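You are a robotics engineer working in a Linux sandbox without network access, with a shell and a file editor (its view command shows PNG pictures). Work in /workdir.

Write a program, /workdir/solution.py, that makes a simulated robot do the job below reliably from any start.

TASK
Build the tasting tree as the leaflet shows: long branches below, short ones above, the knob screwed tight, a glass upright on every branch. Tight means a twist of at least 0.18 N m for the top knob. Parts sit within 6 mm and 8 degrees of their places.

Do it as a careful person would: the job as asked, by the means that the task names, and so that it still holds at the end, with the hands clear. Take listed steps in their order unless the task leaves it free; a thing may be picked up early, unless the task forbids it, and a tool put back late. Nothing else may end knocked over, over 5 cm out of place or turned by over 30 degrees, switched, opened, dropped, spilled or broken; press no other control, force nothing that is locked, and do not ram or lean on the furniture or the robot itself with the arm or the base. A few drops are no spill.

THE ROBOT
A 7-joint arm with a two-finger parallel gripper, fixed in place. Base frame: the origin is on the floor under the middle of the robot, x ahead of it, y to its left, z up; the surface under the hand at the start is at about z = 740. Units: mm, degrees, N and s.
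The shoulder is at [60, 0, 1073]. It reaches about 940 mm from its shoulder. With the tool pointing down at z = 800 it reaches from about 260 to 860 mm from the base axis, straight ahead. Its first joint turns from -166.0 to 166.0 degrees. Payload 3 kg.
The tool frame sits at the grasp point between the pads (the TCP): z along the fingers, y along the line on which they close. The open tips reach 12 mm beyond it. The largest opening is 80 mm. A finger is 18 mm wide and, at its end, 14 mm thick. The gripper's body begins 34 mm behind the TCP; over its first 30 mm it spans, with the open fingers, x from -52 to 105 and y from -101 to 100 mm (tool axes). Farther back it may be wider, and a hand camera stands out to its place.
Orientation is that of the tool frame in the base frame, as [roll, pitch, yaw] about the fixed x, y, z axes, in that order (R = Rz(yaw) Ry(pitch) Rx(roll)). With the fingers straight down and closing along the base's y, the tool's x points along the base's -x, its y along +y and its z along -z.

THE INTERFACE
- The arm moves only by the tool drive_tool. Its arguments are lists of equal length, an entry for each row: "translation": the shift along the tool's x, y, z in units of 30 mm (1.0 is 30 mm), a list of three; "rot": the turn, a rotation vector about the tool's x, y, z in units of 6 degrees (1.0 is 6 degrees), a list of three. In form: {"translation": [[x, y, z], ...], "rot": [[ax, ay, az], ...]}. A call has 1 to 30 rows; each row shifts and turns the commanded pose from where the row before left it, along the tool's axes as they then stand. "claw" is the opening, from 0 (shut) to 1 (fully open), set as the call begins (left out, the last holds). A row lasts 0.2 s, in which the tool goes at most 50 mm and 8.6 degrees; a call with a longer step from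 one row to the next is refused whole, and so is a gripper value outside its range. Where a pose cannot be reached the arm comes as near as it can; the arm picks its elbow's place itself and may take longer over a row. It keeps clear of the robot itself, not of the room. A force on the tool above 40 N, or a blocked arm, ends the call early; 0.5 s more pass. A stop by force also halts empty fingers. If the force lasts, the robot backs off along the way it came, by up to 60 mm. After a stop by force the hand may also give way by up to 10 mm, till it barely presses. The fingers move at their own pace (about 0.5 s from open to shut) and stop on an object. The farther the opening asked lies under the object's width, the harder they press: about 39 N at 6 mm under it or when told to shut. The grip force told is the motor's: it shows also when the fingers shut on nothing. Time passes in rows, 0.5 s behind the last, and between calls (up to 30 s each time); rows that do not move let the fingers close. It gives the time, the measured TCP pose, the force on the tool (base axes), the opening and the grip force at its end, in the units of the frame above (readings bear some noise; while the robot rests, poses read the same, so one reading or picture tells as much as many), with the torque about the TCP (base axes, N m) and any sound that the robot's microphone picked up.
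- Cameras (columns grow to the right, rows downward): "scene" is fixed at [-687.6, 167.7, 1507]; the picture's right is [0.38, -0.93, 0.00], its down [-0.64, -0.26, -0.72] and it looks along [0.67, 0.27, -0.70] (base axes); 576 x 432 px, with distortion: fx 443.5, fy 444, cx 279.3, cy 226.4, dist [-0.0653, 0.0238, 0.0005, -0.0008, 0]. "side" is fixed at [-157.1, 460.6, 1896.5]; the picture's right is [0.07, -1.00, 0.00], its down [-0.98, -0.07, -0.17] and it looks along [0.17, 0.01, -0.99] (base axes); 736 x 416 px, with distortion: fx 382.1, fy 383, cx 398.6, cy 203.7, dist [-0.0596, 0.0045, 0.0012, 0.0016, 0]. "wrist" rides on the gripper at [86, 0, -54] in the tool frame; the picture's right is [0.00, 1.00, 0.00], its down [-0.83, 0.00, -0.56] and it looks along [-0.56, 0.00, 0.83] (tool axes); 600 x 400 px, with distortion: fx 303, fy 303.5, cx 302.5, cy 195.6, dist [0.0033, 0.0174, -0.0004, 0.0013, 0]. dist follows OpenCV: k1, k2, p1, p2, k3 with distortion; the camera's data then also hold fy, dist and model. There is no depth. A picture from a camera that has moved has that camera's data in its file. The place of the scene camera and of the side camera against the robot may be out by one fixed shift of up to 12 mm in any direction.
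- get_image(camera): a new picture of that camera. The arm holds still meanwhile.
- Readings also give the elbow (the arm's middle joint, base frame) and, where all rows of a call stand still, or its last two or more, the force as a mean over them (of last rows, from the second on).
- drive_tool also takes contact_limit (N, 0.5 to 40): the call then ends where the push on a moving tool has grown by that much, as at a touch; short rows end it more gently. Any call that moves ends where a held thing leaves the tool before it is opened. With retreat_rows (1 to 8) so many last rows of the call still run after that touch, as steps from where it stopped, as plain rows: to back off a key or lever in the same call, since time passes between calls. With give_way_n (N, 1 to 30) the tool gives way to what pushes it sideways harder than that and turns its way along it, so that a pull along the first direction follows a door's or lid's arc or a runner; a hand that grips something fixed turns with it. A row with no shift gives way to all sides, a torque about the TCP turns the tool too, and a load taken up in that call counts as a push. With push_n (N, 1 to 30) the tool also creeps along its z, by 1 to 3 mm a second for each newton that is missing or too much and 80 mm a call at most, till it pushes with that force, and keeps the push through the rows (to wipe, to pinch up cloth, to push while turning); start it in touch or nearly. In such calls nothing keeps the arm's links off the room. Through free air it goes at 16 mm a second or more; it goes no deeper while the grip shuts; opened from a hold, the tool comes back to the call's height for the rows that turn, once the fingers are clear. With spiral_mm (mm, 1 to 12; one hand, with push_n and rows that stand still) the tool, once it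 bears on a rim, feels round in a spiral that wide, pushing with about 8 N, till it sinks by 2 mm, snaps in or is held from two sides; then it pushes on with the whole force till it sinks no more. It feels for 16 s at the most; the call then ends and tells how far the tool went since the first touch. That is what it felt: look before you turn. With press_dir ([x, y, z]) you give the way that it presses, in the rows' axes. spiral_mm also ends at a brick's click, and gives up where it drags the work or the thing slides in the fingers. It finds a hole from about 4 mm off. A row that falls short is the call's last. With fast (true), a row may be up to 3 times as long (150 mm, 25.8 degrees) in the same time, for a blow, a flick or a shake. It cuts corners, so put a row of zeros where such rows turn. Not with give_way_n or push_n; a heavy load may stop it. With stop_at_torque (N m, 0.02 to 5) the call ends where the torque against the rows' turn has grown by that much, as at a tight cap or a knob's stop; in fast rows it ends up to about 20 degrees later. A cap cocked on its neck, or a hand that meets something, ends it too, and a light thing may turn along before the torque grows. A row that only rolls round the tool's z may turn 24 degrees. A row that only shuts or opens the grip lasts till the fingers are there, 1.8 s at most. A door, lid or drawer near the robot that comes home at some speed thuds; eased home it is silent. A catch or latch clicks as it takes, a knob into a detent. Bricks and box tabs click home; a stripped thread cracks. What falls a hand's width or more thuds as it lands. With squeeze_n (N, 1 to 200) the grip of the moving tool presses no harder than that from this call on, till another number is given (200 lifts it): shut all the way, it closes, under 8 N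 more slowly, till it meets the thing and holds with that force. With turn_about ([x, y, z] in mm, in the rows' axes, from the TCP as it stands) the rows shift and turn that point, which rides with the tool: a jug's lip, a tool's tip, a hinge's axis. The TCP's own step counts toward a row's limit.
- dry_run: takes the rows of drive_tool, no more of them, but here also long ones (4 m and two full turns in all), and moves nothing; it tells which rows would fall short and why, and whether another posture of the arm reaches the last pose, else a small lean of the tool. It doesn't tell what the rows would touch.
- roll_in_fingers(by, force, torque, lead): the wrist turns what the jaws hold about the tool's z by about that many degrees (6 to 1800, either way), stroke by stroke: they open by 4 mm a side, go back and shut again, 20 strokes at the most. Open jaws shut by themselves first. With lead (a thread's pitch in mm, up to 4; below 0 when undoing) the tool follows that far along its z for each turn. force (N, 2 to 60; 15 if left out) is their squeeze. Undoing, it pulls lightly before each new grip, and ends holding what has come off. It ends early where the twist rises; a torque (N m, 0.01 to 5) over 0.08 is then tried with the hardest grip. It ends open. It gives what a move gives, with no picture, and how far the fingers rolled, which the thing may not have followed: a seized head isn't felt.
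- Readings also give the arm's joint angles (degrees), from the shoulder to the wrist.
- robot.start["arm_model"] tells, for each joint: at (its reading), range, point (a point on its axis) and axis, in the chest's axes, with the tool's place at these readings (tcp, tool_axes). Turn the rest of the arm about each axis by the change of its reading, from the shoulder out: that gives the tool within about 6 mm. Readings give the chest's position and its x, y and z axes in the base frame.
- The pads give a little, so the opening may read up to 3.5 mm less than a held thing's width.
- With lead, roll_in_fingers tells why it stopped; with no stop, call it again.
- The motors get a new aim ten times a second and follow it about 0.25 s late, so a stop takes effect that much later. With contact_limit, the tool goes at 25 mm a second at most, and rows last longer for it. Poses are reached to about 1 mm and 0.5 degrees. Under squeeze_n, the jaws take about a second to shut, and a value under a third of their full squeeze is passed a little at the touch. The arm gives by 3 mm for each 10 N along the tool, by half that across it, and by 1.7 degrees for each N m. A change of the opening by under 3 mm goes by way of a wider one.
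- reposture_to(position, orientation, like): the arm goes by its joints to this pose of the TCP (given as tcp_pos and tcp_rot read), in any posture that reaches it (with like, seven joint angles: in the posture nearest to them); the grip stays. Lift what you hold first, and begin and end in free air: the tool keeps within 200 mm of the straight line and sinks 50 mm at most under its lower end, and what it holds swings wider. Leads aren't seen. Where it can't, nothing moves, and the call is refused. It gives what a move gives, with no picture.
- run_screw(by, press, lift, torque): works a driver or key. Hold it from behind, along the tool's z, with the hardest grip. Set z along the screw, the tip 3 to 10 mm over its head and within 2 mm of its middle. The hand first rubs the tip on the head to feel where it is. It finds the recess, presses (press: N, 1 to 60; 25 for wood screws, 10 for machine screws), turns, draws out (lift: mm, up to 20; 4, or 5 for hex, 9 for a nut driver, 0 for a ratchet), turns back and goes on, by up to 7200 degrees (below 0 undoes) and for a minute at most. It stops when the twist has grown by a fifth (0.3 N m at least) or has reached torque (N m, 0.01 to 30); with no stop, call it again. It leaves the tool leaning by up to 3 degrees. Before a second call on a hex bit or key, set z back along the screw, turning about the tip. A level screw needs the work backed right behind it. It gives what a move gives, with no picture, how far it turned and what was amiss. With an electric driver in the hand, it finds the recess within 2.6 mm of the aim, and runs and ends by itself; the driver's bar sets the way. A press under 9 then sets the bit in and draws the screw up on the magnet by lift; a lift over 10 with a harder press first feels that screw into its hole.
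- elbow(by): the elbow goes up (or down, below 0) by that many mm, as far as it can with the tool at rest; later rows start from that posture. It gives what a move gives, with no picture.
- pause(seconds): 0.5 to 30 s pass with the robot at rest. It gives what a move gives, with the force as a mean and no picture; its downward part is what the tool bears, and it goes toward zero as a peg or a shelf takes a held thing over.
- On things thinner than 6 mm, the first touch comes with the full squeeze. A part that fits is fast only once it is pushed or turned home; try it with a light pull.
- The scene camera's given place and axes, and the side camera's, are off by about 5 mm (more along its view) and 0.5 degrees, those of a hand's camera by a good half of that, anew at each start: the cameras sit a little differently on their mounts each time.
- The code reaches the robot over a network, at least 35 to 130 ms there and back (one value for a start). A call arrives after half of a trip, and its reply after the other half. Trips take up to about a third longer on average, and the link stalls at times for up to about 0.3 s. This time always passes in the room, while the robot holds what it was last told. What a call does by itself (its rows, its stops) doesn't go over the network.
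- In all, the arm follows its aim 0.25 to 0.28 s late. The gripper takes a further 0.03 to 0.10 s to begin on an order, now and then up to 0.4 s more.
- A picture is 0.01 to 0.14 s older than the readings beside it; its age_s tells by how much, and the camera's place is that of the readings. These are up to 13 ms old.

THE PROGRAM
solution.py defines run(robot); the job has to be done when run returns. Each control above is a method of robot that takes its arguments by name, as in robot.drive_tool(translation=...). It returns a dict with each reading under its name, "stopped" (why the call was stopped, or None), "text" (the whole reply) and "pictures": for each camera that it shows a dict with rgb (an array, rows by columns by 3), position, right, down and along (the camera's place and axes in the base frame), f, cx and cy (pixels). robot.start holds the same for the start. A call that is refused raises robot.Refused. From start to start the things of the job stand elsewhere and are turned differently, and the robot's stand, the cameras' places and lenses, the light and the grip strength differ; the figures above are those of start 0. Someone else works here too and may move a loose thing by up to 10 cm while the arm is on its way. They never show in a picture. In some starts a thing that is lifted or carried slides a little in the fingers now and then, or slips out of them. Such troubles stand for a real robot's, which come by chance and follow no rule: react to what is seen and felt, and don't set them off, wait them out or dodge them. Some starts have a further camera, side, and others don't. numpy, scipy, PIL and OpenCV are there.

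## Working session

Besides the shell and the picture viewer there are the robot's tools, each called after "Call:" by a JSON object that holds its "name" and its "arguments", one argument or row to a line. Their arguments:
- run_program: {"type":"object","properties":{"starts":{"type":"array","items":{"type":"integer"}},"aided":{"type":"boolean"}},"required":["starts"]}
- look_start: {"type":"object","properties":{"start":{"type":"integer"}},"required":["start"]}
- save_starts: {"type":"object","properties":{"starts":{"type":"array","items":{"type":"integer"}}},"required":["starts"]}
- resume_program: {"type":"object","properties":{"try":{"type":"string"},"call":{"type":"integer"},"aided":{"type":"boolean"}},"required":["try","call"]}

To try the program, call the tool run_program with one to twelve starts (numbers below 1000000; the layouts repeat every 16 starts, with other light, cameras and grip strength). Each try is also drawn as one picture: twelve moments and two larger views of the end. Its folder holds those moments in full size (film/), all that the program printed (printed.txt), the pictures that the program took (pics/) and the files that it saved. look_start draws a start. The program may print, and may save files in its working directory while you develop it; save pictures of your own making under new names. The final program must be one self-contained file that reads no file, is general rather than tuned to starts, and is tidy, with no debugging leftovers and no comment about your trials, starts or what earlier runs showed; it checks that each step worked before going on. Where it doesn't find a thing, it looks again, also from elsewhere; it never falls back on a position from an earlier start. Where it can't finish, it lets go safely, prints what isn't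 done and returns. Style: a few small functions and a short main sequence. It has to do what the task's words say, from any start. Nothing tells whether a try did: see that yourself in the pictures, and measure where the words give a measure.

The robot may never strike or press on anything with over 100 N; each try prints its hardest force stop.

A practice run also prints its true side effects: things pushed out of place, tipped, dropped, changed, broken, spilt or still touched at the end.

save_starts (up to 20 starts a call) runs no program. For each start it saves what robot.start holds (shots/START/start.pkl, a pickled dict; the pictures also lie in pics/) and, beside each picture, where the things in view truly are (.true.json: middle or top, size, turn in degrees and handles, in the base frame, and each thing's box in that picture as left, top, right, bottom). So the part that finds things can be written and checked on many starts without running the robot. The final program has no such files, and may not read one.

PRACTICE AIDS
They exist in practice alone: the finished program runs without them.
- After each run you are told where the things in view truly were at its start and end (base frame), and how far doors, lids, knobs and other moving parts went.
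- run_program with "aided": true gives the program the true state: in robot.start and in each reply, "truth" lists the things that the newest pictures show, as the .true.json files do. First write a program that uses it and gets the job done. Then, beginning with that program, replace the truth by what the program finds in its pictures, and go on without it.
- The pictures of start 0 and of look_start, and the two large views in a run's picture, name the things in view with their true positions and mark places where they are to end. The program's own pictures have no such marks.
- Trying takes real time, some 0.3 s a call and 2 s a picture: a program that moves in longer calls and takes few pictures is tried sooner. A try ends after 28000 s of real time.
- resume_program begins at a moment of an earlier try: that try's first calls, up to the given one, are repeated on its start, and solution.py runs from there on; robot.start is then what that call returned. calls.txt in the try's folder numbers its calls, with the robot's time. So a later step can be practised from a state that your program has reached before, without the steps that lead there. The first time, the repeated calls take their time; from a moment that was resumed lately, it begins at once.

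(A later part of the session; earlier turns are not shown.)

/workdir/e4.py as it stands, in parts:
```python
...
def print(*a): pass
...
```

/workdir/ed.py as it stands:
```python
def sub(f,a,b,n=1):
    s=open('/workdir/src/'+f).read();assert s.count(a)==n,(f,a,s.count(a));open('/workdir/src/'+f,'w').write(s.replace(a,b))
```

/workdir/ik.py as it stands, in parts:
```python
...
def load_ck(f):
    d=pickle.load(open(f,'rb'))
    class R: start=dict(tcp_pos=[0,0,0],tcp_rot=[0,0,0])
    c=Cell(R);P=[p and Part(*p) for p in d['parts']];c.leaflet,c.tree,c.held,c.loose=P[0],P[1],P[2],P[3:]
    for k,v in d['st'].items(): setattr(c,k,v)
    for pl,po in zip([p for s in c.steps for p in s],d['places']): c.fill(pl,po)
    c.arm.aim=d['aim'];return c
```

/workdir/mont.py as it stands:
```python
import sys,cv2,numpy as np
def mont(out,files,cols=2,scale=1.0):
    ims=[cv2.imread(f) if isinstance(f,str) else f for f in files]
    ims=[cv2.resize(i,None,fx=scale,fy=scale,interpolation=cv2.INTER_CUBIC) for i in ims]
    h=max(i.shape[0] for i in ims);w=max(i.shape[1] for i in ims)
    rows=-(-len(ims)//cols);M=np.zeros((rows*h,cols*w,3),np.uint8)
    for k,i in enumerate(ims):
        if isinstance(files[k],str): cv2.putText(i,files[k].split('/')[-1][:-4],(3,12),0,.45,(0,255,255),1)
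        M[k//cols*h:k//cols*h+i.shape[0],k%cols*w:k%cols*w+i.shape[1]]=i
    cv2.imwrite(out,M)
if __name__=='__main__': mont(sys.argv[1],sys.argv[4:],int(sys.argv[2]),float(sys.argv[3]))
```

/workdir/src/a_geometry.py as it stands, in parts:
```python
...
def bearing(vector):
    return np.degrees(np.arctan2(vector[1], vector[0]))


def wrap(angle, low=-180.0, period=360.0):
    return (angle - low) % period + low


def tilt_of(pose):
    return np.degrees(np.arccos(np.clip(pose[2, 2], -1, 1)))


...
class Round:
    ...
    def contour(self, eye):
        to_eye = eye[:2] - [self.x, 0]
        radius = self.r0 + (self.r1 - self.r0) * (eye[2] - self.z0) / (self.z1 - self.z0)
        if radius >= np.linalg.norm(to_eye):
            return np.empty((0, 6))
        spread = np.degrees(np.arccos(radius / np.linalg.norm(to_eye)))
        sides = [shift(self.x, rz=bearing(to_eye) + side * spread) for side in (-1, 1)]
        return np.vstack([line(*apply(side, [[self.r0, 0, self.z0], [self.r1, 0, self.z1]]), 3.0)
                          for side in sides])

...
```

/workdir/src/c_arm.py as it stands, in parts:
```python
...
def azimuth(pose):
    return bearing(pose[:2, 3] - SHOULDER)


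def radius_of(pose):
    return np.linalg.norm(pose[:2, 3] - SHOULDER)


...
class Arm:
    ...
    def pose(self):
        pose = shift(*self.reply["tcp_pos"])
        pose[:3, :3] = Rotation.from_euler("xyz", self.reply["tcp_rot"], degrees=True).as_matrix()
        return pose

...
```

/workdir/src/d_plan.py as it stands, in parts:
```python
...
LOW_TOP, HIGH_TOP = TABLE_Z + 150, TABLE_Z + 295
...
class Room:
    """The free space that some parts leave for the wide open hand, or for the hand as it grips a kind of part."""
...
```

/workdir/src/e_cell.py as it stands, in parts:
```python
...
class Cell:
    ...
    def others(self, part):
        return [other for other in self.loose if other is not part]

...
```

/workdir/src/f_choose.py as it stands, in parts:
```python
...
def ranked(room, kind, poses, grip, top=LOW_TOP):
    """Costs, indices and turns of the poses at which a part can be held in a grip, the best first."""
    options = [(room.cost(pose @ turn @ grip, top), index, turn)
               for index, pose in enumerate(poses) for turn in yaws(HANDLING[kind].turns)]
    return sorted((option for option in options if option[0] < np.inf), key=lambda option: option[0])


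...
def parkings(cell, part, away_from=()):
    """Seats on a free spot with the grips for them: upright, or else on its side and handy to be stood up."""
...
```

```bash
cd /workdir; cat src/b_vision.py; cat src/b_vision2.py
```

```text
# ---------------------------------------------------------------- pictures

def sample(image, pixels):
    """An image's values at an array of pixels."""
    count = pixels.size // 2
    flat = np.resize(pixels.astype(np.float32), (count // 256 + 1, 256, 2))
    values = cv2.remap(image, flat, None, cv2.INTER_LINEAR, borderMode=cv2.BORDER_REPLICATE)
    return values.reshape(flat.size // 2, -1)[:count].reshape(pixels.shape[:-1] + image.shape[2:])


def grain_of(image, blur):
    """The direction of the edges as a vector of twice their angle, of length up to one."""
    gx, gy = (cv2.Sobel(image, -1, *d, scale=1 / 8) for d in ((1, 0), (0, 1)))
    tensor = np.dstack([(gx * gx - gy * gy).sum(2), 2 * (gx * gy).sum(2), (gx * gx + gy * gy).sum(2)])
    tensor = cv2.GaussianBlur(tensor, (0, 0), 0.7)
    return cv2.GaussianBlur(tensor[..., :2] / (tensor[..., 2:] + 0.005), (0, 0), blur)


def doubled(normals):
    return np.stack([normals[..., 0] ** 2 - normals[..., 1] ** 2, 2 * normals[..., 0] * normals[..., 1]], -1)


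def colours_of(rgb):
    """Masks of the table's green, of brass or its glare, of the knob's red, of the leaflet's white, and of grey."""
    smooth = cv2.blur(rgb, (3, 3))
    logs = np.log(smooth + 8)
    red, yellow = logs[..., 0] - logs[..., 1], logs[..., 1] - logs[..., 2]
    red -= np.percentile(red, 4)
    green = red < 0.13
    level, cast = np.median(smooth[..., 1][green]), np.median(yellow[green])
    masks = {"green": green & (yellow < cast + 0.3), "red": red > 0.85}
    masks["grey"] = ~masks["green"] & ~masks["red"] & (yellow <= cast + 0.3)
    masks["brass"] = ((yellow > cast + 0.3) | (smooth.max(2) > 210)) & ~masks["red"]
    masks["white"] = (smooth.min(2) > 1.3 * level) & ~green & (yellow < cast + 0.2)
    return {name: mask.astype(np.float32) for name, mask in masks.items()}


class View:
    """A picture, with what is needed to compare it with shapes."""

    def __init__(self, picture, hand=None, opening=0.0):
        self.lens, self.hand, self.stated = picture, hand, np.eye(4)
        self.stated[:3] = np.column_stack([picture[key] for key in ("right", "down", "along", "position")])
        self.camera = self.stated
        self.fingers = Shape(fingers(opening))
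        rgb = picture["rgb"].astype(np.float32)
        logs = np.log(rgb + 8)
        self.tones = np.dstack([0.25 * np.sqrt(rgb + 4).mean(2), 2 * (logs[..., 0] - logs[..., 1]),
                                1.5 * (logs[..., 1] - logs[..., 2])])
        self.grain = grain_of(self.tones, 0.7)
        self.colours = colours_of(rgb)

    def project(self, points, camera=None):
        local = apply(inverse(self.camera if camera is None else camera), points)
        x, y = (local[..., i] / np.maximum(local[..., 2], 1) for i in (0, 1))
        k1, k2, p1, p2, _ = self.lens["dist"]
        r2 = np.minimum(x * x + y * y, 3)
        scale = 1 + k1 * r2 + k2 * r2 * r2 + 2 * (p1 * y + p2 * x)
        return np.stack([(x * scale + p2 * r2) * self.lens["f"] + self.lens["cx"],
                         (y * scale + p1 * r2) * self.lens["fy"] + self.lens["cy"]], -1)

    def sees(self, points, others=()):
        """Which points are in the picture and hidden neither by the fingers nor by other parts."""
        eye, pixels = self.camera[:3, 3], self.project(points)
        seen = ((pixels > 4) & (pixels < np.array(self.tones.shape[1::-1]) - 5)).all(1)
        screens = [(other.shape, other.pose, 0.8) for other in others]
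        screens += [] if self.hand is None else [(self.fingers, self.hand, 1.5)]
        for shape, pose, slack in screens:
            if seen.any():
                into = inverse(pose)
                seen[seen] = ~shape.hides(apply(into, points[seen]), apply(into, eye), slack)
        return seen

    def outline(self, part, others=()):
        """The part's edge points in sight (in its own frame), their pixels and the edges' normals."""
        edges = part.shape.outline(apply(inverse(part.pose), self.camera[:3, 3]))
        edges = edges[self.sees(apply(part.pose, edges[:, :3]), [o for o in others if o is not part])]
        pixels = self.project(apply(part.pose, edges[:, :3]))
        along = self.project(apply(part.pose, edges[:, :3] + edges[:, 3:])) - pixels
        length = np.linalg.norm(along, axis=1)
        keep = length > 0.25
        return edges[keep, :3], pixels[keep], (along[:, ::-1] * [-1, 1])[keep] / length[keep, None]

    def match(self, part, reach, others=()):
        """Edge points of the part, with the nearest edge in the picture across each, and its normal."""
        points, pixels, normals = self.outline(part, others)
        if len(points) == 0:
            return points, pixels, normals
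        steps = np.arange(-reach - 1, reach + 1.01, 0.5)
        across = pixels[:, None] + steps[:, None] * normals[:, None]
        profile = sum(sample(self.tones, across + side * (normals[:, None, ::-1] * [-1, 1]))
                      for side in (-1, 0, 1)) / 3
        slope, steps = np.linalg.norm(profile[:, 3:] - profile[:, :-3], axis=2), steps[1:-2] + 0.25
        before, here, after = slope[:, :-2], slope[:, 1:-1], slope[:, 2:]
        merit = np.minimum(here, 0.5) * (here >= np.maximum(before, after)) * np.exp(-(steps[1:-1] / reach) ** 2)
        offset = steps[1:-1] + 0.25 * (before - after) / np.minimum(before - 2 * here + after, -1e-6)
        offset, found = offset[np.arange(len(points)), merit.argmax(1)], merit.max(1) > 0.08
        return points[found], (pixels + offset[:, None] * normals)[found], normals[found]


def support(part, views, others=()):
    """How well the pictures show the part's edges (up to 1), and how many edge points are in sight."""
    scores = [np.zeros(0)]
    for view in views:
        _, pixels, normals = view.outline(part, others)
        if len(pixels):
            scores.append((sample(view.grain, pixels) * doubled(normals)).sum(1))
    scores = np.concatenate(scores)
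    return scores.sum() / (len(scores) + 10), len(scores)


def settle(residuals, play, gone, softness):
    """A robust least-squares step for unknowns that may vary by about `play` each and have `gone` so far."""
    errors = residuals(np.zeros(len(play)))
    slopes = np.column_stack([(residuals(0.01 * unit) - errors) / 0.01 if free else 0 * errors
                              for unit, free in zip(np.eye(len(play)), play)]) * play
    step = np.zeros(len(play))
    for _ in range(8):
        weighted = slopes.T / (1 + ((errors + slopes @ step) / softness) ** 2)
        step = -np.linalg.solve(weighted @ slopes + np.eye(len(play)), weighted @ errors + gone / (play + 1e-9))
    return step * play


ON_TABLE = (10, 10, 0, 0, 0, 10)
ROUND = ("sleeve", "knob", "glass")


def fit(part, views, others=(), play=ON_TABLE, reaches=(4, 3, 2, 1.5), mount_play=(0,) * 6):
    """Moves the part (and, given play, the camera on its mount) till its edges lie on the pictures'."""
    play = np.array(play + mount_play, float)
    play[5] *= part.kind not in ROUND
    gone = np.zeros(12)
    for reach in reaches:
        matches = [view.match(part, reach, others) for view in views]

        def residuals(x):
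            pose, nudge = part.pose @ shift(*x[:6]), shift(*x[6:])
            return np.concatenate([((view.project(apply(pose, points), view.camera @ nudge) - pixels) * normals).sum(1)
                                   for view, (points, pixels, normals) in zip(views, matches)])

        step = settle(residuals, play, gone, reach / 4)
        gone += step
        part.pose = part.pose @ shift(*step[:6])
        for view in views:
            view.camera = view.camera @ shift(*step[6:])


def scan(part, views, others, shifts, turns, blur=0.1):
    """Moves the part by the best of some turns (in its own frame) and shifts (in the base frame)."""
    trials, scores = [part.copy(turn) for turn in turns], []
    grains = [cv2.GaussianBlur(view.grain, (0, 0), blur) for view in views]
    for trial in trials:
        total, count = np.zeros(len(shifts)), 10
        for view, grain in zip(views, grains):
            points, _, normals = view.outline(trial, [other for other in others if other is not part])
            keep = slice(None, None, len(points) // (300 if blur < 1 else 50) + 1)
            if len(points):
                seen = sample(grain, view.project(apply(trial.pose, points[keep]) + shifts[:, None]))
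                total, count = total + (seen * doubled(normals[keep])).sum((1, 2)), count + len(points[keep])
        scores.append(total / count)
    turn, place = np.unravel_index(np.argmax(scores), np.shape(scores))
    part.pose = shift(*shifts[place]) @ trials[turn].pose


def mesh(span, step, axes=np.eye(3)[:2]):
    """A square or cube of shifts along some axes."""
    ticks = np.arange(-span, span + 0.01, step)
    return np.array(list(itertools.product(ticks, repeat=len(axes)))) @ axes


def yaws(angles, about=0.0):
    """Turns about the upright through a point of the x axis."""
    return [shift(about) @ shift(rz=angle) @ shift(-about) for angle in angles]
# ---------------------------------------------------------------- finding parts

def rays_to_level(view, mask, z):
    """Where the pixels of a mask's largest patch lie on a level plane."""
    count, labels, stats, _ = cv2.connectedComponentsWithStats(cv2.erode(mask, np.ones((3, 3))).astype(np.uint8))
    if count < 2:
        return np.empty((0, 2))
    pixels = np.argwhere((labels == 1 + stats[1:, 4].argmax())[::3, ::3])[:, ::-1] * 3.0
    lens = view.lens
    matrix = np.array([[lens["f"], 0, lens["cx"]], [0, lens["fy"], lens["cy"]], [0, 0, 1.0]])
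    flat = cv2.undistortPoints(pixels[:, None].copy(), matrix, np.array(lens["dist"], float))[:, 0]
    rays, eye = np.c_[flat, np.ones(len(flat))] @ view.camera[:3, :3].T, view.camera[:3, 3]
    rays = rays[rays[:, 2] < -0.2]
    return (eye + rays * (z - eye[2]) / rays[:, 2:])[:, :2]


def table_top(views, step):
    """A grid over as much of the table within reach as the views have shown."""
    green = np.vstack([rays_to_level(view, view.colours["green"], TABLE_Z) for view in views])
    grid = np.mgrid[-1000:1000:step, -1000:1000:step].reshape(2, -1).T
    grid = grid[np.hypot(*grid.T) < 1000] + SHOULDER
    grid = grid[Delaunay(green[ConvexHull(green).vertices]).find_simplex(grid) >= 0]
    return np.c_[grid, np.full(len(grid), TABLE_Z)]


def tint(views, points, colour, others=()):
    """The share of the views that show a colour at each point, and the number that see the point."""
    seen = np.array([view.sees(points, others) for view in views])
    shown = np.array([sample(view.colours[colour], view.project(points)) for view in views])
    return (seen * shown).sum(0) / (seen.sum(0) + 0.01), seen.sum(0)


def find_leaflet(views):
    """The pose in which the card covers most white and has least white beside it."""
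    card = SHAPES["leaflet"].solids[0]
    inside = [(x, y, 0) for x in np.linspace(-0.93, 0.6, 6) for y in np.linspace(-0.95, 0.95, 8)]
    beside = [point for t in np.linspace(-1, 1, 8) for point in ((-1.1, t, 0), (t, -1.07, 0), (t, 1.07, 0))]
    points = apply(card.frame, card.half * np.array(inside + beside))
    signs = np.r_[np.ones(len(inside)), -np.ones(len(beside))]
    grid = table_top(views, 25.0)
    white, seen = tint(views, grid + [0, 0, 60], "white")
    middle = np.median(grid[np.argsort(-white * np.minimum(seen, 3))[:80]], axis=0)
    pose = shift(*middle, rz=bearing(middle[:2] - SHOULDER))
    for step, ticks in ((40.0, range(-4, 5)), (16.0, range(-3, 4)), (6.0, range(-2, 3))):
        poses = [pose @ shift(step * i, step * j, rz=step * k / 5) for i, j, k in itertools.product(ticks, repeat=3)]
        white, seen = tint(views, np.vstack([apply(pose, points) for pose in poses]), "white")
        pose = poses[(((white - 0.4) * np.sqrt(seen)).reshape(len(poses), -1) @ signs).argmax()]
    leaflet = Part("leaflet", pose)
    fit(leaflet, views, reaches=(10, 8, 6, 4, 3))
    return leaflet


SEEN = 0.42
RINGS = {"foot": (14.2, 74.8, "grey"), "hub": (24, 29.6, "brass"), "branch": (12.3, 24.7, "brass"),
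         "glass": (68.2, 26.1, "grey"), "sleeve": (70, 11.9, "grey"), "knob": (30, 13.8, "red")}


def ring_places(family, views, grid, others, most):
    """The places on the table over which the family's top rim shows best, in its colour."""
    z, radius, colour = RINGS[family]
    if family == "foot":
        grid = grid[tint(views, grid + [0, 0, z], "green", others)[0] < 0.3]
    else:
        grid = grid[tint(views, grid + [0, 0, z], colour, others)[0] > 0.45]
    a = np.linspace(0, 2 * np.pi, 20, endpoint=False)
    ring, total, count = np.c_[radius * np.cos(a), radius * np.sin(a), z + 0 * a], np.zeros(len(grid)), 0.5
    for view in views:
        seen = view.sees(grid + [0, 0, z], others)
        if seen.any():
            pixels = view.project(grid[seen, None] + ring)
            along = np.roll(pixels, 1, 1) - np.roll(pixels, -1, 1)
            along /= np.linalg.norm(along, axis=2, keepdims=True) + 1e-9
            total[seen] -= (sample(view.grain, pixels) * doubled(along)).sum(2).mean(1)
        count = count + seen
    score, places = total / count, []
    while len(places) < most and len(grid) and score.max() > 0.15:
        places.append(grid[score.argmax()])
        score[np.linalg.norm(grid - places[-1], axis=1) < 22] = 0
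    return places


def guesses_at(family, place, views, others):
    """The parts of a family that may stand at a place, fitted to the pictures."""
    guesses = [Part(family, shift(*place))] if family != "branch" else []
    if family == "branch":
        angles = np.arange(0, 360, 3.0)
        bar = np.array([(-r, side, 29) for side in (0, -11, 11) for r in range(30, 58, 4)])
        points = np.vstack([apply(shift(*place, rz=angle), bar) for angle in angles])
        brass = tint(views, points, "brass", others)[0].reshape(len(angles), 3, -1).mean(2) @ [1, -0.2, -0.2]
        yaw = angles[(brass + np.roll(brass, 1) + np.roll(brass, -1)).argmax()]
        guesses = [Part(kind, shift(*place, rz=yaw) @ shift(-dish)) for kind, dish in DISH_AT.items()]
    for guess in guesses:
        if guess.kind in DISH_AT:
            scan(guess, views, others, mesh(1.5, 1.5), yaws(range(-16, 17, 2), DISH_AT[guess.kind]))
        elif family == "hub":
            scan(guess, views, others, mesh(1.5, 1.5), yaws(range(0, 90, 6)))
        fit(guess, views, others, reaches=(2, 1.5, 1.5) if guess.kind in DISH_AT else (4, 3, 2, 1.5))
    return guesses


def merits_of(guesses, views, others):
    """Scores some guesses, and tells how much of the pictures' edges each explains."""
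    merits = []
    for guess in guesses:
        guess.score, count = support(guess, views, others)
        merits.append(max((guess.score - 0.3) * count, 1))
    return np.array(merits)


def best_seen(guesses, views, others):
    return guesses[merits_of(guesses, views, others).argmax()]


def is_other_length(part, views, others):
    """Whether the pictures show a branch to be of the other kind."""
    twins = [Part(kind, part.pose @ shift(DISH_AT[part.kind] - dish)) for kind, dish in DISH_AT.items()]
    merits = dict(zip(DISH_AT, merits_of(twins, views, others)))
    print("  kinds", part.kind, merits.values())  #dev
    return merits[part.kind] < 0.9 * max(merits.values())


def overlap(a, b):
    """Whether two parts would pierce each other, or be largely the same thing."""
    gaps = b.shape.gap(apply(inverse(b.pose), a.cloud))
    return gaps.min() < -1 or np.percentile(gaps, 25) < 1


def find_foot(known, views, grid, others):
    """The foot with what is known to be on it, wherever it stands, or None."""
    guesses = [Part("foot", shift(*place, rz=bearing(known.pose[:3, 0])), known.shape)
               for place in ring_places("foot", views, grid, others, 3)]
    for guess in guesses:
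        scan(guess, views, others, mesh(1.5, 1.5), yaws(range(-45, 45, 3)))
        fit(guess, views, others)
        guess.score = support(guess, views, others)[0]
    return max((guess for guess in guesses if guess.score > SEEN), key=lambda guess: guess.score, default=None)


def find_parts(wanted, views, grid, others):
    """Up to the wanted numbers of parts that stand on the grid besides the others, the surest first."""
    found, parts = [], []
    for family in sorted({kind.split()[-1] for kind in wanted}):
        for place in ring_places(family, views, grid, others, 14 if family in ("branch", "glass") else 3):
            guesses = guesses_at(family, place, views, others)
            merits = merits_of(guesses, views, others)
            found += zip(merits / merits.mean(), guesses)
    for _, part in sorted(found, key=lambda pair: -pair[0] - pair[1].score / 5):
        if (part.score > SEEN and sum(other.kind == part.kind for other in parts) < wanted[part.kind]
                and not any(overlap(part, other) for other in parts + others)):
            parts.append(part)
    return parts


def clumps(points, most):
    """The middles of the largest clumps of some points."""
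    spots = []
    while len(spots) < most and len(points) > 8:
        densest = points[KDTree(points).query_ball_point(points, 20, return_length=True).argmax()]
        spots.append(points[np.linalg.norm(points - densest, axis=1) < 45].mean(0))
        points = points[np.linalg.norm(points - densest, axis=1) > 70]
    return spots


def red_spots(views, points, others):
    """Where the knob's colour shows from several sides, other than on the leaflet."""
    red, seen = tint(views, points, "red", others)
    points = points[(red > 0.55) & (seen > 2)]
    for leaflet in (other for other in others if other.kind == "leaflet"):
        points = points[leaflet.shape.gap(apply(inverse(leaflet.pose), points)) > 12]
    return clumps(points, 1)


def inset(table, spots):
    """How far inside the table's edge some spots are."""
    edges = ConvexHull(table[:, :2]).equations
    return -(spots[:, :2] @ edges[:, :2].T + edges[:, 2]).max(1)


def strange_spots(views, points, table, others):
    """Where something that is not a known part hides the table."""
    points = points[tint(views, points, "green")[0] < 0.3]
    green, count = np.zeros(len(points)), 0
    for view in views:
        eye = view.camera[:3, 3]
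        behind = eye + (points - eye) * (TABLE_Z - eye[2]) / (points[:, 2:] - eye[2])
        free = view.sees(behind, others) & (inset(table, behind) > 0)
        green, count = green + free * sample(view.colours["green"], view.project(points)), count + free
    return clumps(points[(count > 2) & (green < 0.15 * count)], 3)


def at_rest(kind, roll):
    """The pose in which a part, rolled about its x axis, rests lowest on a level plane through the origin."""
    cloud = SHAPES[kind].cloud
    poses = [shift(ry=pitch) @ shift(rx=roll) @ shift(*-cloud.mean(0)) for pitch in range(-24, 25, 2)]
    lowest = [apply(pose, cloud)[:, 2].min() for pose in poses]
    return raised(poses[np.argmax(lowest)], -max(lowest))


def resting_poses(kind, spot):
    """The poses in which a part may lie on a spot of the table, and the shifts to try on each."""
    rests = [at_rest(kind, roll) for roll in range(0, 360 if kind in DISH_AT else 181, 12)]
    return [shift(*spot, rz=heading) @ rest for rest in rests for heading in range(0, 360, 12)], mesh(28, 4)


def leaning_poses(kind, spot):
    """The poses in which a part may lean on other things, and the shifts to try on each."""
    tilts = [shift(rz=heading) @ shift(ry=tilt) @ shift(rz=-heading)
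             for tilt in np.arange(0, 181 if kind == "knob" else 100 if kind in ROUND else 40, 11.25)
             for heading in np.linspace(0, 360, 1 + int(32 * np.sin(np.radians(tilt))), endpoint=False)]
    turns = [yaw @ shift(*-SHAPES[kind].cloud.mean(0)) for yaw in yaws(range(0, 360, 12) if kind in DISH_AT else [0])]
    return [shift(*spot) @ tilt @ turn for tilt in tilts for turn in turns], mesh(20, 4, np.eye(3))


def knob_guess(poses, shifts, views, others):
    """The knob in the pose in which its head covers most red and its stem most brass."""
    stem, head = SHAPES["knob"].solids
    scores = np.zeros((len(poses), len(shifts)))
    for score, pose in zip(scores, poses):
        for solid, cover, colour in ((stem, head, "brass"), (head, stem, "red")):
            points, screens = apply(pose, solid.cloud()[::3]), others + [Part("knob", pose, Shape([cover]))]
            shown = np.hstack([sample(view.colours[colour], view.project(
                points[view.sees(points, screens)] + shifts[:, None])) for view in views])
            score += shown.sum(1) / (shown.shape[1] + 2)
    turn, place = np.unravel_index(scores.argmax(), scores.shape)
    return Part("knob", shift(*shifts[place]) @ poses[turn])


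def fallen_guesses(kind, poses, shifts, views, others):
    """A few parts near the best of some poses, fitted freely to close pictures."""
    if kind == "knob":
        guesses = [knob_guess(poses, shifts, views, others)]
    else:
        guesses = [Part(kind, np.eye(4)) for _ in range(7)]
        for first, guess in enumerate(guesses):
            scan(guess, views, [], shifts, poses[first::7], blur=2.5)
    for guess in guesses:
        fit(guess, views, others, (10,) * 6, reaches=(10, 8, 6, 4, 3))
        if kind == "hub":
            scan(guess, views, others, mesh(0, 1), yaws(range(0, 90, 3)))
        fit(guess, views, others, (3,) * 6)
    return guesses


def find_fallen(kinds, spot, level, views, others):
    """The part near a spot that close pictures show best, however it lies; the table is at the level given."""
    guesses = []
    for trials, place in ((resting_poses, np.r_[spot[:2], level]), (leaning_poses, spot)):
        guesses += [guess for kind in kinds for guess in fallen_guesses(kind, *trials(kind, place), views, others)]
        part = best_seen(guesses, views, others)
        if part.score > 0.55:
            break
    part.fallen = tilt_of(part.pose) > 4 or part.at[2] > level + 3
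    if not part.fallen:
        part.pose = shift(*part.at[:2], level, rz=bearing(part.pose[:3, 0]))
    elif part.kind in ROUND:
        part.pose = shift(*part.at, rz=bearing(part.pose[:3, 2])) @ shift(ry=tilt_of(part.pose))
    return part
```

```bash
cd /workdir; cat ik.py devtail.py devlog.py lib.py flt.sh shots.sh ed.py; ls runs/038_start24 | head -40
```

```text
"offline IK from the arm model"
from scipy.optimize import least_squares
import pickle,devlog
AM=pickle.load(open('/workdir/runs/028_start36/log.pkl','rb'))[2]['arm_model']
def fk(q):
    T=np.eye(4)
    for a,at,p,ax in zip(q,AM['at'],AM['point'],AM['axis']):
        ax=np.array(ax)/np.linalg.norm(ax)
        T=T@shift(*p)@shift(0,0,0,*(ax*(a-at)))@shift(*-np.array(p))
    H=np.eye(4);H[:3,:3]=np.array(AM['tool_axes']).T;H[:3,3]=AM['tcp']
    return shift(z=1073)@T@H
RG=np.array(AM['range'])
def ik(hand,q0=None,w3=0.02):
    q0=np.array([azimuth(hand),30,0,90,0,70,-wrist_turn(hand)] if q0 is None else q0,float);q0=np.clip(q0,RG[:,0]+1,RG[:,1]-1)
    def f(q):
        e=inverse(hand)@fk(q);return np.r_[e[:3,3],4*turn_of(e),w3*q[2]]
    s=least_squares(f,q0,bounds=(RG[:,0],RG[:,1]));return s.x,np.linalg.norm(s.fun[:6])
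def load_ck(f):
    d=pickle.load(open(f,'rb'))
    class R: start=dict(tcp_pos=[0,0,0],tcp_rot=[0,0,0])
    c=Cell(R);P=[p and Part(*p) for p in d['parts']];c.leaflet,c.tree,c.held,c.loose=P[0],P[1],P[2],P[3:]
    for k,v in d['st'].items(): setattr(c,k,v)
    for pl,po in zip([p for s in c.steps for p in s],d['places']): c.fill(pl,po)
    c.arm.aim=d['aim'];return c
"dev helpers, exec'd after the sources"
import sys,pickle,os,time
sys.path.insert(0,'/workdir')
import devlog
np.set_printoptions(precision=2,suppress=True,linewidth=170)
CELL=[None]
T0=time.time()
def save(cell,name=None):
    name=name or 'p%d_%d'%(len(cell.places(True)),cell.robot.n);P=[p for p in [cell.leaflet,cell.tree,cell.held]+cell.loose]
    pickle.dump(dict(st={k:getattr(cell,k) for k in('drift','mount','table','grip','origin')},parts=[p and (p.kind,p.pose) for p in P],places=[p.pose for s in cell.steps for p in s],aim=cell.arm.aim),open(name+'.ck','wb'))
    print('CK',name,'call',cell.robot.n,'t',cell.arm.reply['clock'],'real',round(time.time()-T0))
def trace(tag,part,trial,views,others):
    sc=support(trial,views,others);print(f'  {tag} {part.kind} #{SHOT[0]}',six(inverse(part.pose)@trial.pose),f'{sc[0]:.2f}/{sc[1]}');shot(views[-1],[trial],others)
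def six(p): return np.r_[p[:3,3],turn_of(p)]
def tell(cell,tag,ref=None):
    r=cell.arm.reply;a=cell.arm
    print(tag,'t',r['clock'],'F',a.force,'w',r['gripper_width'],'g',r['gripper_force'],'' if ref is None else np.r_[(a.pose-ref)[:3,3],turn_of(inverse(ref)@a.pose)],(r['stopped'] or '')[11:50],{k[:150]:v for k,v in r.items() if k not in KNOWN and not k.startswith('stopped in')} or '')
KNOWN={'clock','tcp_pos','tcp_rot','wrist_force','torque','gripper_width','gripper_force','joint angles','elbow','stopped','text','pictures','truth','mean force','chest position','chest axes','stops so far',"joints allow a turn about the tool's z of"}
SHOT=[0]
def shot(view,parts,others=None):
    im=(255*(view.lens['rgb'][:,:,::-1]/255.)**.7).astype(np.uint8).copy()
    for p in parts:
        for u in view.outline(p,parts if others is None else others)[1]: cv2.circle(im,tuple(np.round(u*16).astype(int).tolist()),8,(255,0,255),-1,cv2.LINE_AA,4)
    cv2.imwrite('shot%03d.jpg'%SHOT[0],im);SHOT[0]+=1
"""Development only: records every call of a run so that it can be replayed offline."""
import pickle,time
class Rec:
    def __init__(s,robot):
        s._r=robot;s.start=robot.start;s.Refused=robot.Refused;s._f=open('log.pkl','wb');pickle.dump(('start',{},robot.start),s._f);s.n=0
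    def __getattr__(s,name):
        def call(**kw):
            try: r=getattr(s._r,name)(**kw)
            except s.Refused as e:
                pickle.dump((name,kw,e.args),s._f);s._f.flush();raise
            s.n+=1;s.last=r;pickle.dump((name,kw,r),s._f);s._f.flush();return r
        return call
def load(d):
    out=[]
    with open(d+'/log.pkl','rb') as f:
        while True:
            try: out.append(pickle.load(f))
            except EOFError: return out
class End(BaseException): pass
class Replay:
    class Refused(Exception): pass
    def __init__(s,d):
        s.log=load(d);s.start=s.log[0][2];s.n=0
    def __getattr__(s,name):
        def call(**kw):
            s.n+=1
            if s.n>=len(s.log): raise End('log over')
            n,k,r=s.log[s.n]
            if n!=name: raise End(f'diverged at {s.n}: {name} instead of {n}')
            if isinstance(r,tuple): raise s.Refused(*r)
            return r
        return call
"dev: loads the sources as one module"
import glob as _g
for _f in sorted(_g.glob('/workdir/src/[a-y]_*.py')): exec(compile(open(_f).read(),_f,'exec'))
np.set_printoptions(precision=2,suppress=True,linewidth=170)
import devlog,json,pickle
from mont import mont
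def pose_of(r):
    p=shift(*r['tcp_pos']);p[:3,:3]=Rotation.from_euler('xyz',r['tcp_rot'],degrees=True).as_matrix();return p
def views_of(d,mount=np.eye(4),drift=(0,0,0),keep=lambda i,r:True):
    L=devlog.load(d);V=[];last=None
    for i,(n,k,r) in enumerate(L):
        if not isinstance(r,dict): continue
        if 'tcp_pos' in r: last=r
        if 'wrist' in (r.get('pictures') or {}) and keep(i,last):
            v=View(r['pictures']['wrist'],pose_of(last),last['gripper_width']);v.camera=shift(*drift)@v.stated@mount;v.call=i;v.truth=r.get('truth');V.append(v)
    return V,L
NAMES={'tree foot':'foot','trunk sleeve':'sleeve','upper hub':'hub','tasting glass':'glass'}
def truth_part(t):
    k=NAMES.get(t['name'],t['name']);c=t['centre'];p=shift(c[0],c[1],c[2]-t['size'][2]/2,rz=t['yaw'])
    if 'branch' in k: p=p@shift(-(t['size'][0]/2-3.7))
    return Part(k,p)
def draw(view,parts,Z=1,others=None,crop=False,size=400):
    im=(255*(view.lens['rgb'][:,:,::-1]/255.)**.7).astype(np.uint8);uv=[view.outline(p,parts if others is None else others)[1] for p in parts];uv=np.vstack(uv+[np.zeros((0,2))])
    if crop and len(uv):
        lo,hi=uv.min(0),uv.max(0);Z=size/((hi-lo).max()+24);m=(lo+hi)/2;A=np.array([[Z,0,size/2-Z*m[0]],[0,Z,size/2-Z*m[1]]]);sz=(size,size)
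    elif crop: return np.zeros((size,size,3),np.uint8)
    else: A=np.array([[Z,0,0],[0,Z,0.]]);sz=(int(im.shape[1]*Z),int(im.shape[0]*Z))
    im=cv2.warpAffine(im,A,sz,flags=cv2.INTER_CUBIC)
    for u in uv: cv2.circle(im,tuple(np.round((A@np.r_[u,1])*16).astype(int).tolist()),12 if Z>1.2 else 6,(255,0,255),-1,cv2.LINE_AA,4)
    return im
def survey_dir(s): return f'/workdir/runs/00{7 if s<8 else 8}_start{s}'
#!/bin/bash
grep -v "^  refit\|^  inhand\|^pushed\|^shut\|^  kinds\|tree under\|^roll\|^  torque\|^  twist\|^set down\|^  unwind" runs/$1/printed.txt | cut -c1-${2:-170} | awk '/^CK/{printf "%s@%s ",$2,$4;next}{print}'
#!/bin/bash
d=${D:-$(ls -d /workdir/runs/* | tail -1)}; cd /workdir; rm -f v/a.png; python mont.py v/a.png ${C:-3} ${S:-0.75} $(for n in "$@"; do printf "$d/shot%03d.jpg " $n; done)
def sub(f,a,b,n=1):
    s=open('/workdir/src/'+f).read();assert s.count(a)==n,(f,a,s.count(a));open('/workdir/src/'+f,'w').write(s.replace(a,b))
calls.txt
film
film.png
log.pkl
p0_319.ck
p0_345.ck
p0_39.ck
p0_398.ck
p0_61.ck
p0_91.ck
pics
printed.txt
shot000.jpg
shot001.jpg
shot002.jpg
shot003.jpg
shot004.jpg
shot005.jpg
shot006.jpg
shot007.jpg
shot008.jpg
shot009.jpg
shot010.jpg
shot011.jpg
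shot012.jpg
shot013.jpg
shot014.jpg
shot015.jpg
shot016.jpg
shot017.jpg
shot018.jpg
shot019.jpg
shot020.jpg
shot021.jpg
shot022.jpg
shot023.jpg
shot024.jpg
shot025.jpg
shot026.jpg
shot027.jpg
```

```bash
cd /workdir; cp -r src src_old7; python - <<'P'
from ed import sub
sub('a_geometry.py',"if radius >= np.linalg.norm(to_eye):","if abs(radius) >= np.linalg.norm(to_eye):")
P
./flt.sh 038_start24 | grep -v "hyp\|way left" | head -120; cat sim.py | head -80; cat simrun.py
```

```text
  calibrate foot #0 [-0.89 -0.96  0.49  0.    0.   -0.15] 0.70/1581
DROP short branch side
  fell short 90 90 [59.4, 28.8, 48.7, 121.4, -163.4, 39.9, 57.8]
STATE [] {} real 150
p0_39@39 STATE [] {} real 150
DROP long branch side
  fell short 90 90 [30.5, 98.8, 84.1, 120.4, -164.0, 40.4, -20.4]
The arm keeps its posture: it found no way there; nothing moved.
STATE [] {} real 240
p0_61@61 STATE [] {} real 240
DROP glass end
  fell short 0 0 [54.8, 72.8, -5.8, 28.1, 1.9, 164.3, -3.6]
  fallen glass #8 [-16.47  25.97   3.21  39.28  77.51 -43.44] 0.72/385
STATE [('glass', 84)] {} real 361
p0_91@91 Moving a sleeve to a free spot.
Setback the sleeve is not where it was
  fallen glass #15 [-19.92  28.02   3.19  39.38  77.41 -43.6 ] 0.70/405
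  fallen sleeve #16 [ 28.9   37.69  -3.75  95.88  47.   -96.14] 0.70/340
STATE [('glass', 84), ('sleeve', 90)] {} real 562
Moving a glass to a free spot.
Moving a glass to a free spot.
Moving a sleeve to a free spot.
Moving a sleeve to a free spot.
Moving a sleeve to a free spot.
Moving a glass to a free spot.
Moving a glass to a free spot.
Moving a glass to a free spot.
Moving a glass to a free spot.
STATE [('sleeve', 90)] {} real 1010
DROP short branch end
  fell short 0 0 [50.7, 77.4, -27.0, 26.9, 13.5, 163.0, -13.1]
STATE [('sleeve', 90)] {'short branch': 1} real 1077
p0_319@319 STATE [('sleeve', 90)] {'short branch': 1} real 1083
DROP long branch end
  fell short 0 0 [45.5, 77.3, -10.7, 24.6, 5.2, 163.6, -5.4]
STATE [('sleeve', 90)] {'short branch': 1} real 1152
p0_345@345 STATE [('sleeve', 90)] {'short branch': 1} real 1157
DROP glass end
  fell short 0 0 [46.2, 73.2, -3.7, 26.6, 1.4, 165.4, -2.0]
  fallen glass #42 [  7.86   3.31   0.42  20.23  30.13 -65.64] 0.15/516
  fallen long branch #43 [  1.13  25.94  10.52 -73.04 133.46 -49.51] 0.64/811
  fallen short branch #44 [  59.48   37.47  -13.63    1.85  -22.83 -131.93] 0.40/365
STATE [('sleeve', 90), ('long branch', 139)] {'short branch': 1, 'glass': 1} real 1718
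p0_398@398 Tipping a long branch onto its base.
tipped t 1098.5 F [-0.3  0.4  0.5] w 0.1 g 0.2 [-0.05  0.38 -0.79 -0.    0.2   0.07]  
  fallen long branch #45 [  45.84   29.27   -2.39   -3.43 -168.73   61.95] 0.66/821
Tipping a long branch onto its base.
tipped t 1173.6 F [0.4 0.1 0. ] w 0.1 g 27.4 [ 0.06 -0.99 -0.49  0.06  0.1   0.1 ]  
  fallen long branch #46 [  52.85  -26.8    -2.21  -71.51 -135.14   50.72] 0.61/766
Moving a glass to a free spot.
Tipping a long branch onto its base.
tipped t 1281.8 F [-0.3  1.   0.4] w 0.1 g 4.0 [ 0.1  -1.61 -1.09  0.2   0.1   0.14]  
  fallen long branch #49 [-15.26 -21.43 -21.63  20.69   4.37  37.45] 0.40/1031
STATE [('sleeve', 90)] {'short branch': 1, 'glass': 1} real 2194
"offline: the planner and the paths, on a kinematic stand-in"
exec(open('/workdir/lib.py').read())
import sys,time,builtins
def trace(*a): pass
def tell(*a): pass
def save(*a): pass
LOG=[];OUT=[]
def print(*a): OUT.append(' '.join(map(str,a)))
class Fake:
    class Refused(Exception): pass
    def __init__(s,start):
        s.pose=pose_of(start);s.w=80;s.clock=0;s.turn=wrist_turn(s.pose);s.start=s.reply();s.cell=None;s.min={}
    def reply(s):
        return dict(tcp_pos=s.pose[:3,3].tolist(),tcp_rot=Rotation.from_matrix(s.pose[:3,:3]).as_euler('xyz',degrees=True).tolist(),gripper_width=s.w,wrist_force=[0,0,0],stopped=None,clock=s.clock,**{'joint angles':[0]*6+[-s.turn]})
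    def note(s,k,v):
        import inspect as I
        if v<s.min.get(k,(1e9,))[0]: s.min[k]=(round(float(v),1),len(s.cell.places(True)),[f.function for f in I.stack(0) if f.function in('pick','set_down','look_at_tree','lower','tighten','look_round','release')][:1])
    def drive_tool(s,translation,rot,claw=None,**k):
        assert len(translation)<=30
        c=s.cell
        if claw is not None: s.w=claw*80 if claw else 0
        if c.held and s.w==0: s.w=HANDLING[c.held.kind].width
        others=[p for p in c.besides(c.held) if p is not TARGET[0]];room=Room(others);room.boxes=np.array([(b.frame[:3,3],b.half) for b in PALM+fingers(s.w or HANDLING[TARGET[0].kind].width if TARGET[0] else s.w or 30)])
        for t,w in zip(translation,rot):
            assert np.linalg.norm(t)*30<=50 and np.linalg.norm(w)*6<=8.6
            s.pose=s.pose@shift(*np.array(t)*30,*np.array(w)*6);s.clock+=.2
            s.turn+=wrap(wrist_turn(s.pose)-s.turn)
            if np.any(t) or np.any(w):
                if TARGET[1]: continue
                s.note('hand',room.gap(s.pose) if s.pose[2,3]>770 or room.gap(s.pose)<2 else 30);(room.gap(s.pose)<1) and OUT.append(f'way hit {len(c.places(True))} z{s.pose[2,3]:.0f} w{s.w} {c.held and c.held.kind} {[p.kind for p in others if (lambda r:(setattr(r,"boxes",room.boxes),r.gap(s.pose))[1])(Room([p]))<1][:2]}');s.note('crook',-10*forearm_of(s.pose)[0][:3,2]@s.pose[:3,2]);s.note('spare',forearm_of(s.pose)[1]);s.note('mast',-past_mast(forearm_of(s.pose)[0]));s.note('wrist',min(s.turn+135,235-s.turn))
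                if c.held:
                    P=s.pose@inverse(c.grip);near=np.linalg.norm((P[:3,3]-c.tree.at)[:2])<110 and np.hypot(*t[:2])<.2
                    s.note('held',Room([p for p in others if not(near and p is c.tree)]).gap_round(c.held.kind,P))
        s.clock+=.5;return s.reply()
    def dry_run(s,translation,rot):
        p=s.pose
        for t,w in zip(translation,rot): p=p@shift(*np.array(t)*30,*np.array(w)*6)
        return {'would fall short':1} if not -135<wrist_turn(p)<236 else {}
TARGET=[None,False]
_reach=reach_for
def reach_for(cell,part,grip):
    TARGET[0]=part;return _reach(cell,part,grip)
_pick=pick
def pick(cell,part,plan):
    LOG.append((part.kind,round(float(np.degrees(np.arccos(-plan.grip[2,2]))))));_pick(cell,part,plan);TARGET[0]=None
Cell.look=lambda s:None
Cell.refit=lambda *a:True
def check_hold(*a): pass
def check_grip(*a): pass
def is_other_length(*a): return False
def support(*a): return 1,100
def push_home(cell,seat): cell.arm.move(raised(seat@cell.grip,HANDLING[cell.held.kind].stop),5.);return True
def roll_tight(cell): return True
_t=tighten
_sf=shift_foot
def shift_foot(cell,way):
    OUT.append(f'way {way}');TARGET[1]=True;_sf(cell,way);TARGET[:]=None,False
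def tighten(cell,place):
    TARGET[1]=True;_t(cell,place);TARGET[1]=False
def layout(s):
    try: return pickle.load(open(f'v/lay{s}.pkl','rb'))
    except FileNotFoundError: pass
    V,L=views_of(survey_dir(s),pickle.load(open(f'v/mount{s}.pkl','rb')))
    d=dict(start={k:L[0][2][k] for k in('tcp_pos','tcp_rot')},table=table_top(V[:7],20.),P=[(k,p) for k,p,sc in pickle.load(open(f'v/parts{s}.pkl','rb')) if sc>.45])
    pickle.dump(d,open(f'v/lay{s}.pkl','wb'));return d
def simulate(s,seed=0,edit=None):
    d=layout(s);P=[Part(k,p.copy()) for k,p in d['P']];robot=Fake(d['start']);cell=robot.cell=Cell(robot);LOG.clear();OUT.clear()
    cell.leaflet=[p for p in P if p.kind=='leaflet'][0];cell.tree=[p for p in P if p.kind=='foot'][0];cell.loose=[p for p in P if p.kind not in('foot','leaflet')];cell.table=d['table']
    rng=np.random.default_rng(seed*100+s);note=''
    if seed:
        m=cell.tree if seed%2 else cell.loose[rng.integers(19)];old=m.pose;eq=ConvexHull(cell.table[:,:2]).equations
        for _ in range(300):
            m.pose=shift(rz=rng.uniform(0,360))@shift(rng.uniform(40,100));m.pose=shift(*m.pose[:3,3])@old@shift(rz=rng.uniform(-25,25))
            if Room(cell.besides(m)).gap_round(m.kind,m.pose)>4 and (m.cloud[:,:2]@eq[:,:2].T+eq[:,2]).max()<0 and KDTree(m.cloud[:,:2]).query(cell.leaflet.cloud[:,:2])[0].min()>6: break
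        else: m.pose=old
        note=f'moved {m.kind} by {distance(old,m.pose):.0f}'
    if edit: note+=edit(cell,rng)
    cell.survey=lambda:cell.look_round(np.r_[cell.tree.at[:2],cell.top()-105]);cell.inspect=cell.survey
    t=time.time();res='ok'
    try: build(cell)
"offline: the planner and the paths, on a kinematic stand-in"
exec(open('/workdir/simlib.py').read())
import sys,time,builtins
def trace(*a): pass
def tell(*a): pass
def save(*a): pass
LOG=[];OUT=[]
def print(*a): OUT.append(' '.join(map(str,a)))
class Fake:
    class Refused(Exception): pass
    def __init__(s,start):
        s.pose=pose_of(start);s.w=80;s.clock=0;s.turn=wrist_turn(s.pose);s.start=s.reply();s.cell=None;s.min={}
    def reply(s):
        return dict(tcp_pos=s.pose[:3,3].tolist(),tcp_rot=Rotation.from_matrix(s.pose[:3,:3]).as_euler('xyz',degrees=True).tolist(),gripper_width=s.w,wrist_force=[0,0,0],stopped=None,clock=s.clock,**{'joint angles':[0]*6+[-s.turn]})
    def note(s,k,v):
        import inspect as I
        if v<s.min.get(k,(1e9,))[0]: s.min[k]=(round(float(v),1),len(s.cell.places(True)),[f.function for f in I.stack(0) if f.function in('pick','set_down','look_at_tree','lower','tighten','look_round','release')][:1])
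    def drive_tool(s,translation,rot,claw=None,**k):
        assert len(translation)<=30
        c=s.cell
        if claw is not None: s.w=claw*80 if claw else 0
        if c.held and s.w==0: s.w=HANDLING[c.held.kind].width
        others=[p for p in c.besides(c.held) if p is not TARGET[0]];room=Room(others);room.boxes=np.array([(b.frame[:3,3],b.half) for b in PALM+fingers(s.w or HANDLING[TARGET[0].kind].width if TARGET[0] else s.w or 30)])
        for t,w in zip(translation,rot):
            assert np.linalg.norm(t)*30<=50 and np.linalg.norm(w)*6<=8.6
            s.pose=s.pose@shift(*np.array(t)*30,*np.array(w)*6);s.clock+=.2
            s.turn+=wrap(wrist_turn(s.pose)-s.turn)
            if np.any(t) or np.any(w):
                if TARGET[1]: continue
                s.note('hand',room.gap(s.pose) if s.pose[2,3]>770 or room.gap(s.pose)<2 else 30);(room.gap(s.pose)<1) and OUT.append(f'way hit {len(c.places(True))} z{s.pose[2,3]:.0f} w{s.w} {c.held and c.held.kind} {[p.kind for p in others if (lambda r:(setattr(r,"boxes",room.boxes),r.gap(s.pose))[1])(Room([p]))<1][:2]}');s.note('crook',-10*forearm_of(s.pose)[0][:3,2]@s.pose[:3,2]);s.note('spare',forearm_of(s.pose)[1]);s.note('mast',-past_mast(forearm_of(s.pose)[0]));s.note('wrist',min(s.turn+135,235-s.turn))
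                if c.held:
                    P=s.pose@inverse(c.grip);near=np.linalg.norm((P[:3,3]-c.tree.at)[:2])<110 and np.hypot(*t[:2])<.2
                    s.note('held',Room([p for p in others if not(near and p is c.tree)]).gap_round(c.held.kind,P))
        s.clock+=.5;return s.reply()
    def dry_run(s,translation,rot):
        p=s.pose
        for t,w in zip(translation,rot): p=p@shift(*np.array(t)*30,*np.array(w)*6)
        return {'would fall short':1} if not -135<wrist_turn(p)<236 else {}
TARGET=[None,False]
_reach=reach_for
def reach_for(cell,part,grip):
    TARGET[0]=part;return _reach(cell,part,grip)
_pick=pick
def pick(cell,part,plan):
    LOG.append((part.kind,round(float(np.degrees(np.arccos(-plan.grip[2,2]))))));_pick(cell,part,plan);TARGET[0]=None
Cell.look=lambda s:None
Cell.refit=lambda *a:True
def check_hold(*a): pass
def check_grip(*a): pass
def is_other_length(*a): return False
def support(*a): return 1,100
def push_home(cell,seat): cell.arm.move(raised(seat@cell.grip,HANDLING[cell.held.kind].stop),5.);return True
def roll_tight(cell): return True
_t=tighten
_sf=shift_foot
def shift_foot(cell,way):
    OUT.append(f'way {way}');TARGET[1]=True;_sf(cell,way);TARGET[:]=None,False
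def tighten(cell,place):
    TARGET[1]=True;_t(cell,place);TARGET[1]=False
def layout(s):
    try: return pickle.load(open(f'v/lay{s}.pkl','rb'))
    except FileNotFoundError: pass
    V,L=views_of(survey_dir(s),pickle.load(open(f'v/mount{s}.pkl','rb')))
    d=dict(start={k:L[0][2][k] for k in('tcp_pos','tcp_rot')},table=table_top(V[:7],20.),P=[(k,p) for k,p,sc in pickle.load(open(f'v/parts{s}.pkl','rb')) if sc>.45])
    pickle.dump(d,open(f'v/lay{s}.pkl','wb'));return d
def simulate(s,seed=0,edit=None):
    d=layout(s);P=[Part(k,p.copy()) for k,p in d['P']];robot=Fake(d['start']);cell=robot.cell=Cell(robot);LOG.clear();OUT.clear()
    cell.leaflet=[p for p in P if p.kind=='leaflet'][0];cell.tree=[p for p in P if p.kind=='foot'][0];cell.loose=[p for p in P if p.kind not in('foot','leaflet')];cell.table=d['table']
    rng=np.random.default_rng(seed*100+s);note=''
    if seed:
        m=cell.tree if seed%2 else cell.loose[rng.integers(19)];old=m.pose;eq=ConvexHull(cell.table[:,:2]).equations
        for _ in range(300):
            m.pose=shift(rz=rng.uniform(0,360))@shift(rng.uniform(40,100));m.pose=shift(*m.pose[:3,3])@old@shift(rz=rng.uniform(-25,25))
            if Room(cell.besides(m)).gap_round(m.kind,m.pose)>4 and (m.cloud[:,:2]@eq[:,:2].T+eq[:,2]).max()<0 and KDTree(m.cloud[:,:2]).query(cell.leaflet.cloud[:,:2])[0].min()>6: break
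        else: m.pose=old
        note=f'moved {m.kind} by {distance(old,m.pose):.0f}'
    if edit: note+=edit(cell,rng)
    cell.survey=lambda:cell.look_round(np.r_[cell.tree.at[:2],cell.top()-105]);cell.inspect=cell.survey
    t=time.time();res='ok'
    try: build(cell)
    except Trouble as e: res='FAIL '+str(e)
    builtins.print(s,seed,note,res,len(cell.places(True)),'foot r',round(radius_of(cell.tree.pose)),'parks',sum('Moving a' in o for o in OUT),[o for o in OUT if 'way' in o][:3],'t',round(robot.clock),'cpu',round(time.time()-t),robot.min,''.join(f'{k[0]}{l or ""} ' for k,l in LOG),flush=True)
    return cell
if __name__=='__main__':
    for seed in eval(sys.argv[2]):
        for s in eval(sys.argv[1]): simulate(s,seed)
```

```bash
cd /workdir; cat > t14.py <<'P'
exec(open('lib.py').read());exec(open('ik.py').read())
c=load_ck('runs/038_start24/p0_319.ck')
c.unwind=lambda *a:None
c.can_pass=lambda g:True
for p in c.loose: print(p.kind,p.at,round(tilt_of(p.pose)),round(radius_of(p.pose)),round(azimuth(p.pose)))
s=[p for p in c.loose if p.kind=='sleeve'][0]
print('axis bearing rel',wrap(bearing(s.pose[:3,2])-azimuth(s.pose)))
for seats,gr in parkings(c,s):
    print(len(seats),seats[0][:3,3],radius_of(seats[0]))
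    room=Room([c.leaflet,c.tree]+c.others(s),'sleeve')
    for g in gr:
        a=ranked(room,'sleeve',[s.pose],g);b=ranked(room,'sleeve',seats,g,HIGH_TOP)
        print('  ',g[:3,2],len(a),a and round(a[0][0],1),len(b),b and round(b[0][0],1))
P
python t14.py; grep -n "sleeve" runs/038_start24/printed.txt | head -30
```

```text
long branch [-163.75  749.49  740.49] 0 782 107
long branch [-208.    511.64  740.49] 0 578 118
long branch [-387.69  800.99  740.49] 0 918 119
short branch [ 10.77 541.71 740.49] 0 544 95
short branch [ 83.22 357.36 740.49] 0 358 86
long branch [-177.54  344.26  740.49] 0 418 125
short branch [-129.94  531.78  740.49] 0 565 110
hub [150.18 706.86 740.49] 0 713 83
glass [161.49 424.57 740.49] 0 437 77
glass [315.76 448.51 740.49] 0 516 60
glass [396.18 716.02 740.49] 0 791 65
knob [381.5  353.59 740.49] 0 478 48
glass [-140.37  639.93  740.49] 0 671 107
sleeve [449.44 541.07 752.39] 90 667 54
glass [-258.81  620.84  740.49] 0 698 117
glass [-60.61 701.03 740.49] 0 711 100
glass [679.11 379.71 740.49] 0 726 32
glass [-179.5   559.88  740.49] 0 609 113
axis bearing rel 93.00947784784671
1 [500.   480.   740.49] 651.1528238439882
   [-0.91  0.   -0.41] 1 10.3 7 3.1
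   [-0.96  0.   -0.28] 1 3.5 1 28.0
   [-0.83  0.   -0.56] 0 [] 10 0.6
5 [510.52 446.62 752.39] 634.3773728353341
   [-1.  0. -0.] 1 3.5 5 1.3
   [-0.97  0.    0.26] 1 3.5 5 1.3
   [-0.87  0.    0.5 ] 1 3.5 5 2.0
   [-1.  0.  0.] 1 1.0 5 0.2
   [-0.97  0.    0.26] 1 1.0 5 0.2
   [-0.94  0.   -0.34] 1 1.2 5 0.2
32:Moving a sleeve to a free spot.
33:  refit sleeve #9 [ 1.14 -1.11  0.    0.    0.    0.  ] 0.10/105
34:Setback the sleeve is not where it was
41:  fallen sleeve #16 [ 28.9   37.69  -3.75  95.88  47.   -96.14] 0.70/340
42:STATE [('glass', 84), ('sleeve', 90)] {} real 562
56:Moving a sleeve to a free spot.
57:  refit sleeve #22 [ 0. -0.  0. -0.  0. -0.] 0.55/105
62:  inhand sleeve #23 [ 0.23 -0.01 -0.25 -0.01 -0.11 -0.05] 0.48/52
64:  refit sleeve #24 [ 0. -0. -0. -0. -0.  0.] 0.46/105
65:Moving a sleeve to a free spot.
66:  refit sleeve #25 [ 0.    0.84  0.54 -0.   -0.    0.  ] 0.60/89
69:  inhand sleeve #26 [-0.31  0.24  0.29 -0.   -0.1  -0.02] 0.63/63
71:  refit sleeve #27 [ 0.   -0.54  0.84 -0.   -0.    0.  ] 0.56/89
72:Moving a sleeve to a free spot.
73:  refit sleeve #28 [ 0.    0.54 -0.84 -0.   -0.    0.  ] 0.57/89
76:  inhand sleeve #29 [-0.33  0.17  0.49 -0.    0.03 -0.02] 0.60/63
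78:  refit sleeve #30 [ 0. -0. -0. -0. -0.  0.] 0.55/89
99:STATE [('sleeve', 90)] {} real 1010
105:STATE [('sleeve', 90)] {'short branch': 1} real 1077
107:STATE [('sleeve', 90)] {'short branch': 1} real 1083
113:STATE [('sleeve', 90)] {'short branch': 1} real 1152
115:STATE [('sleeve', 90)] {'short branch': 1} real 1157
123:STATE [('sleeve', 90), ('long branch', 139)] {'short branch': 1, 'glass': 1} real 1718
139:STATE [('sleeve', 90)] {'short branch': 1, 'glass': 1} real 2194
```

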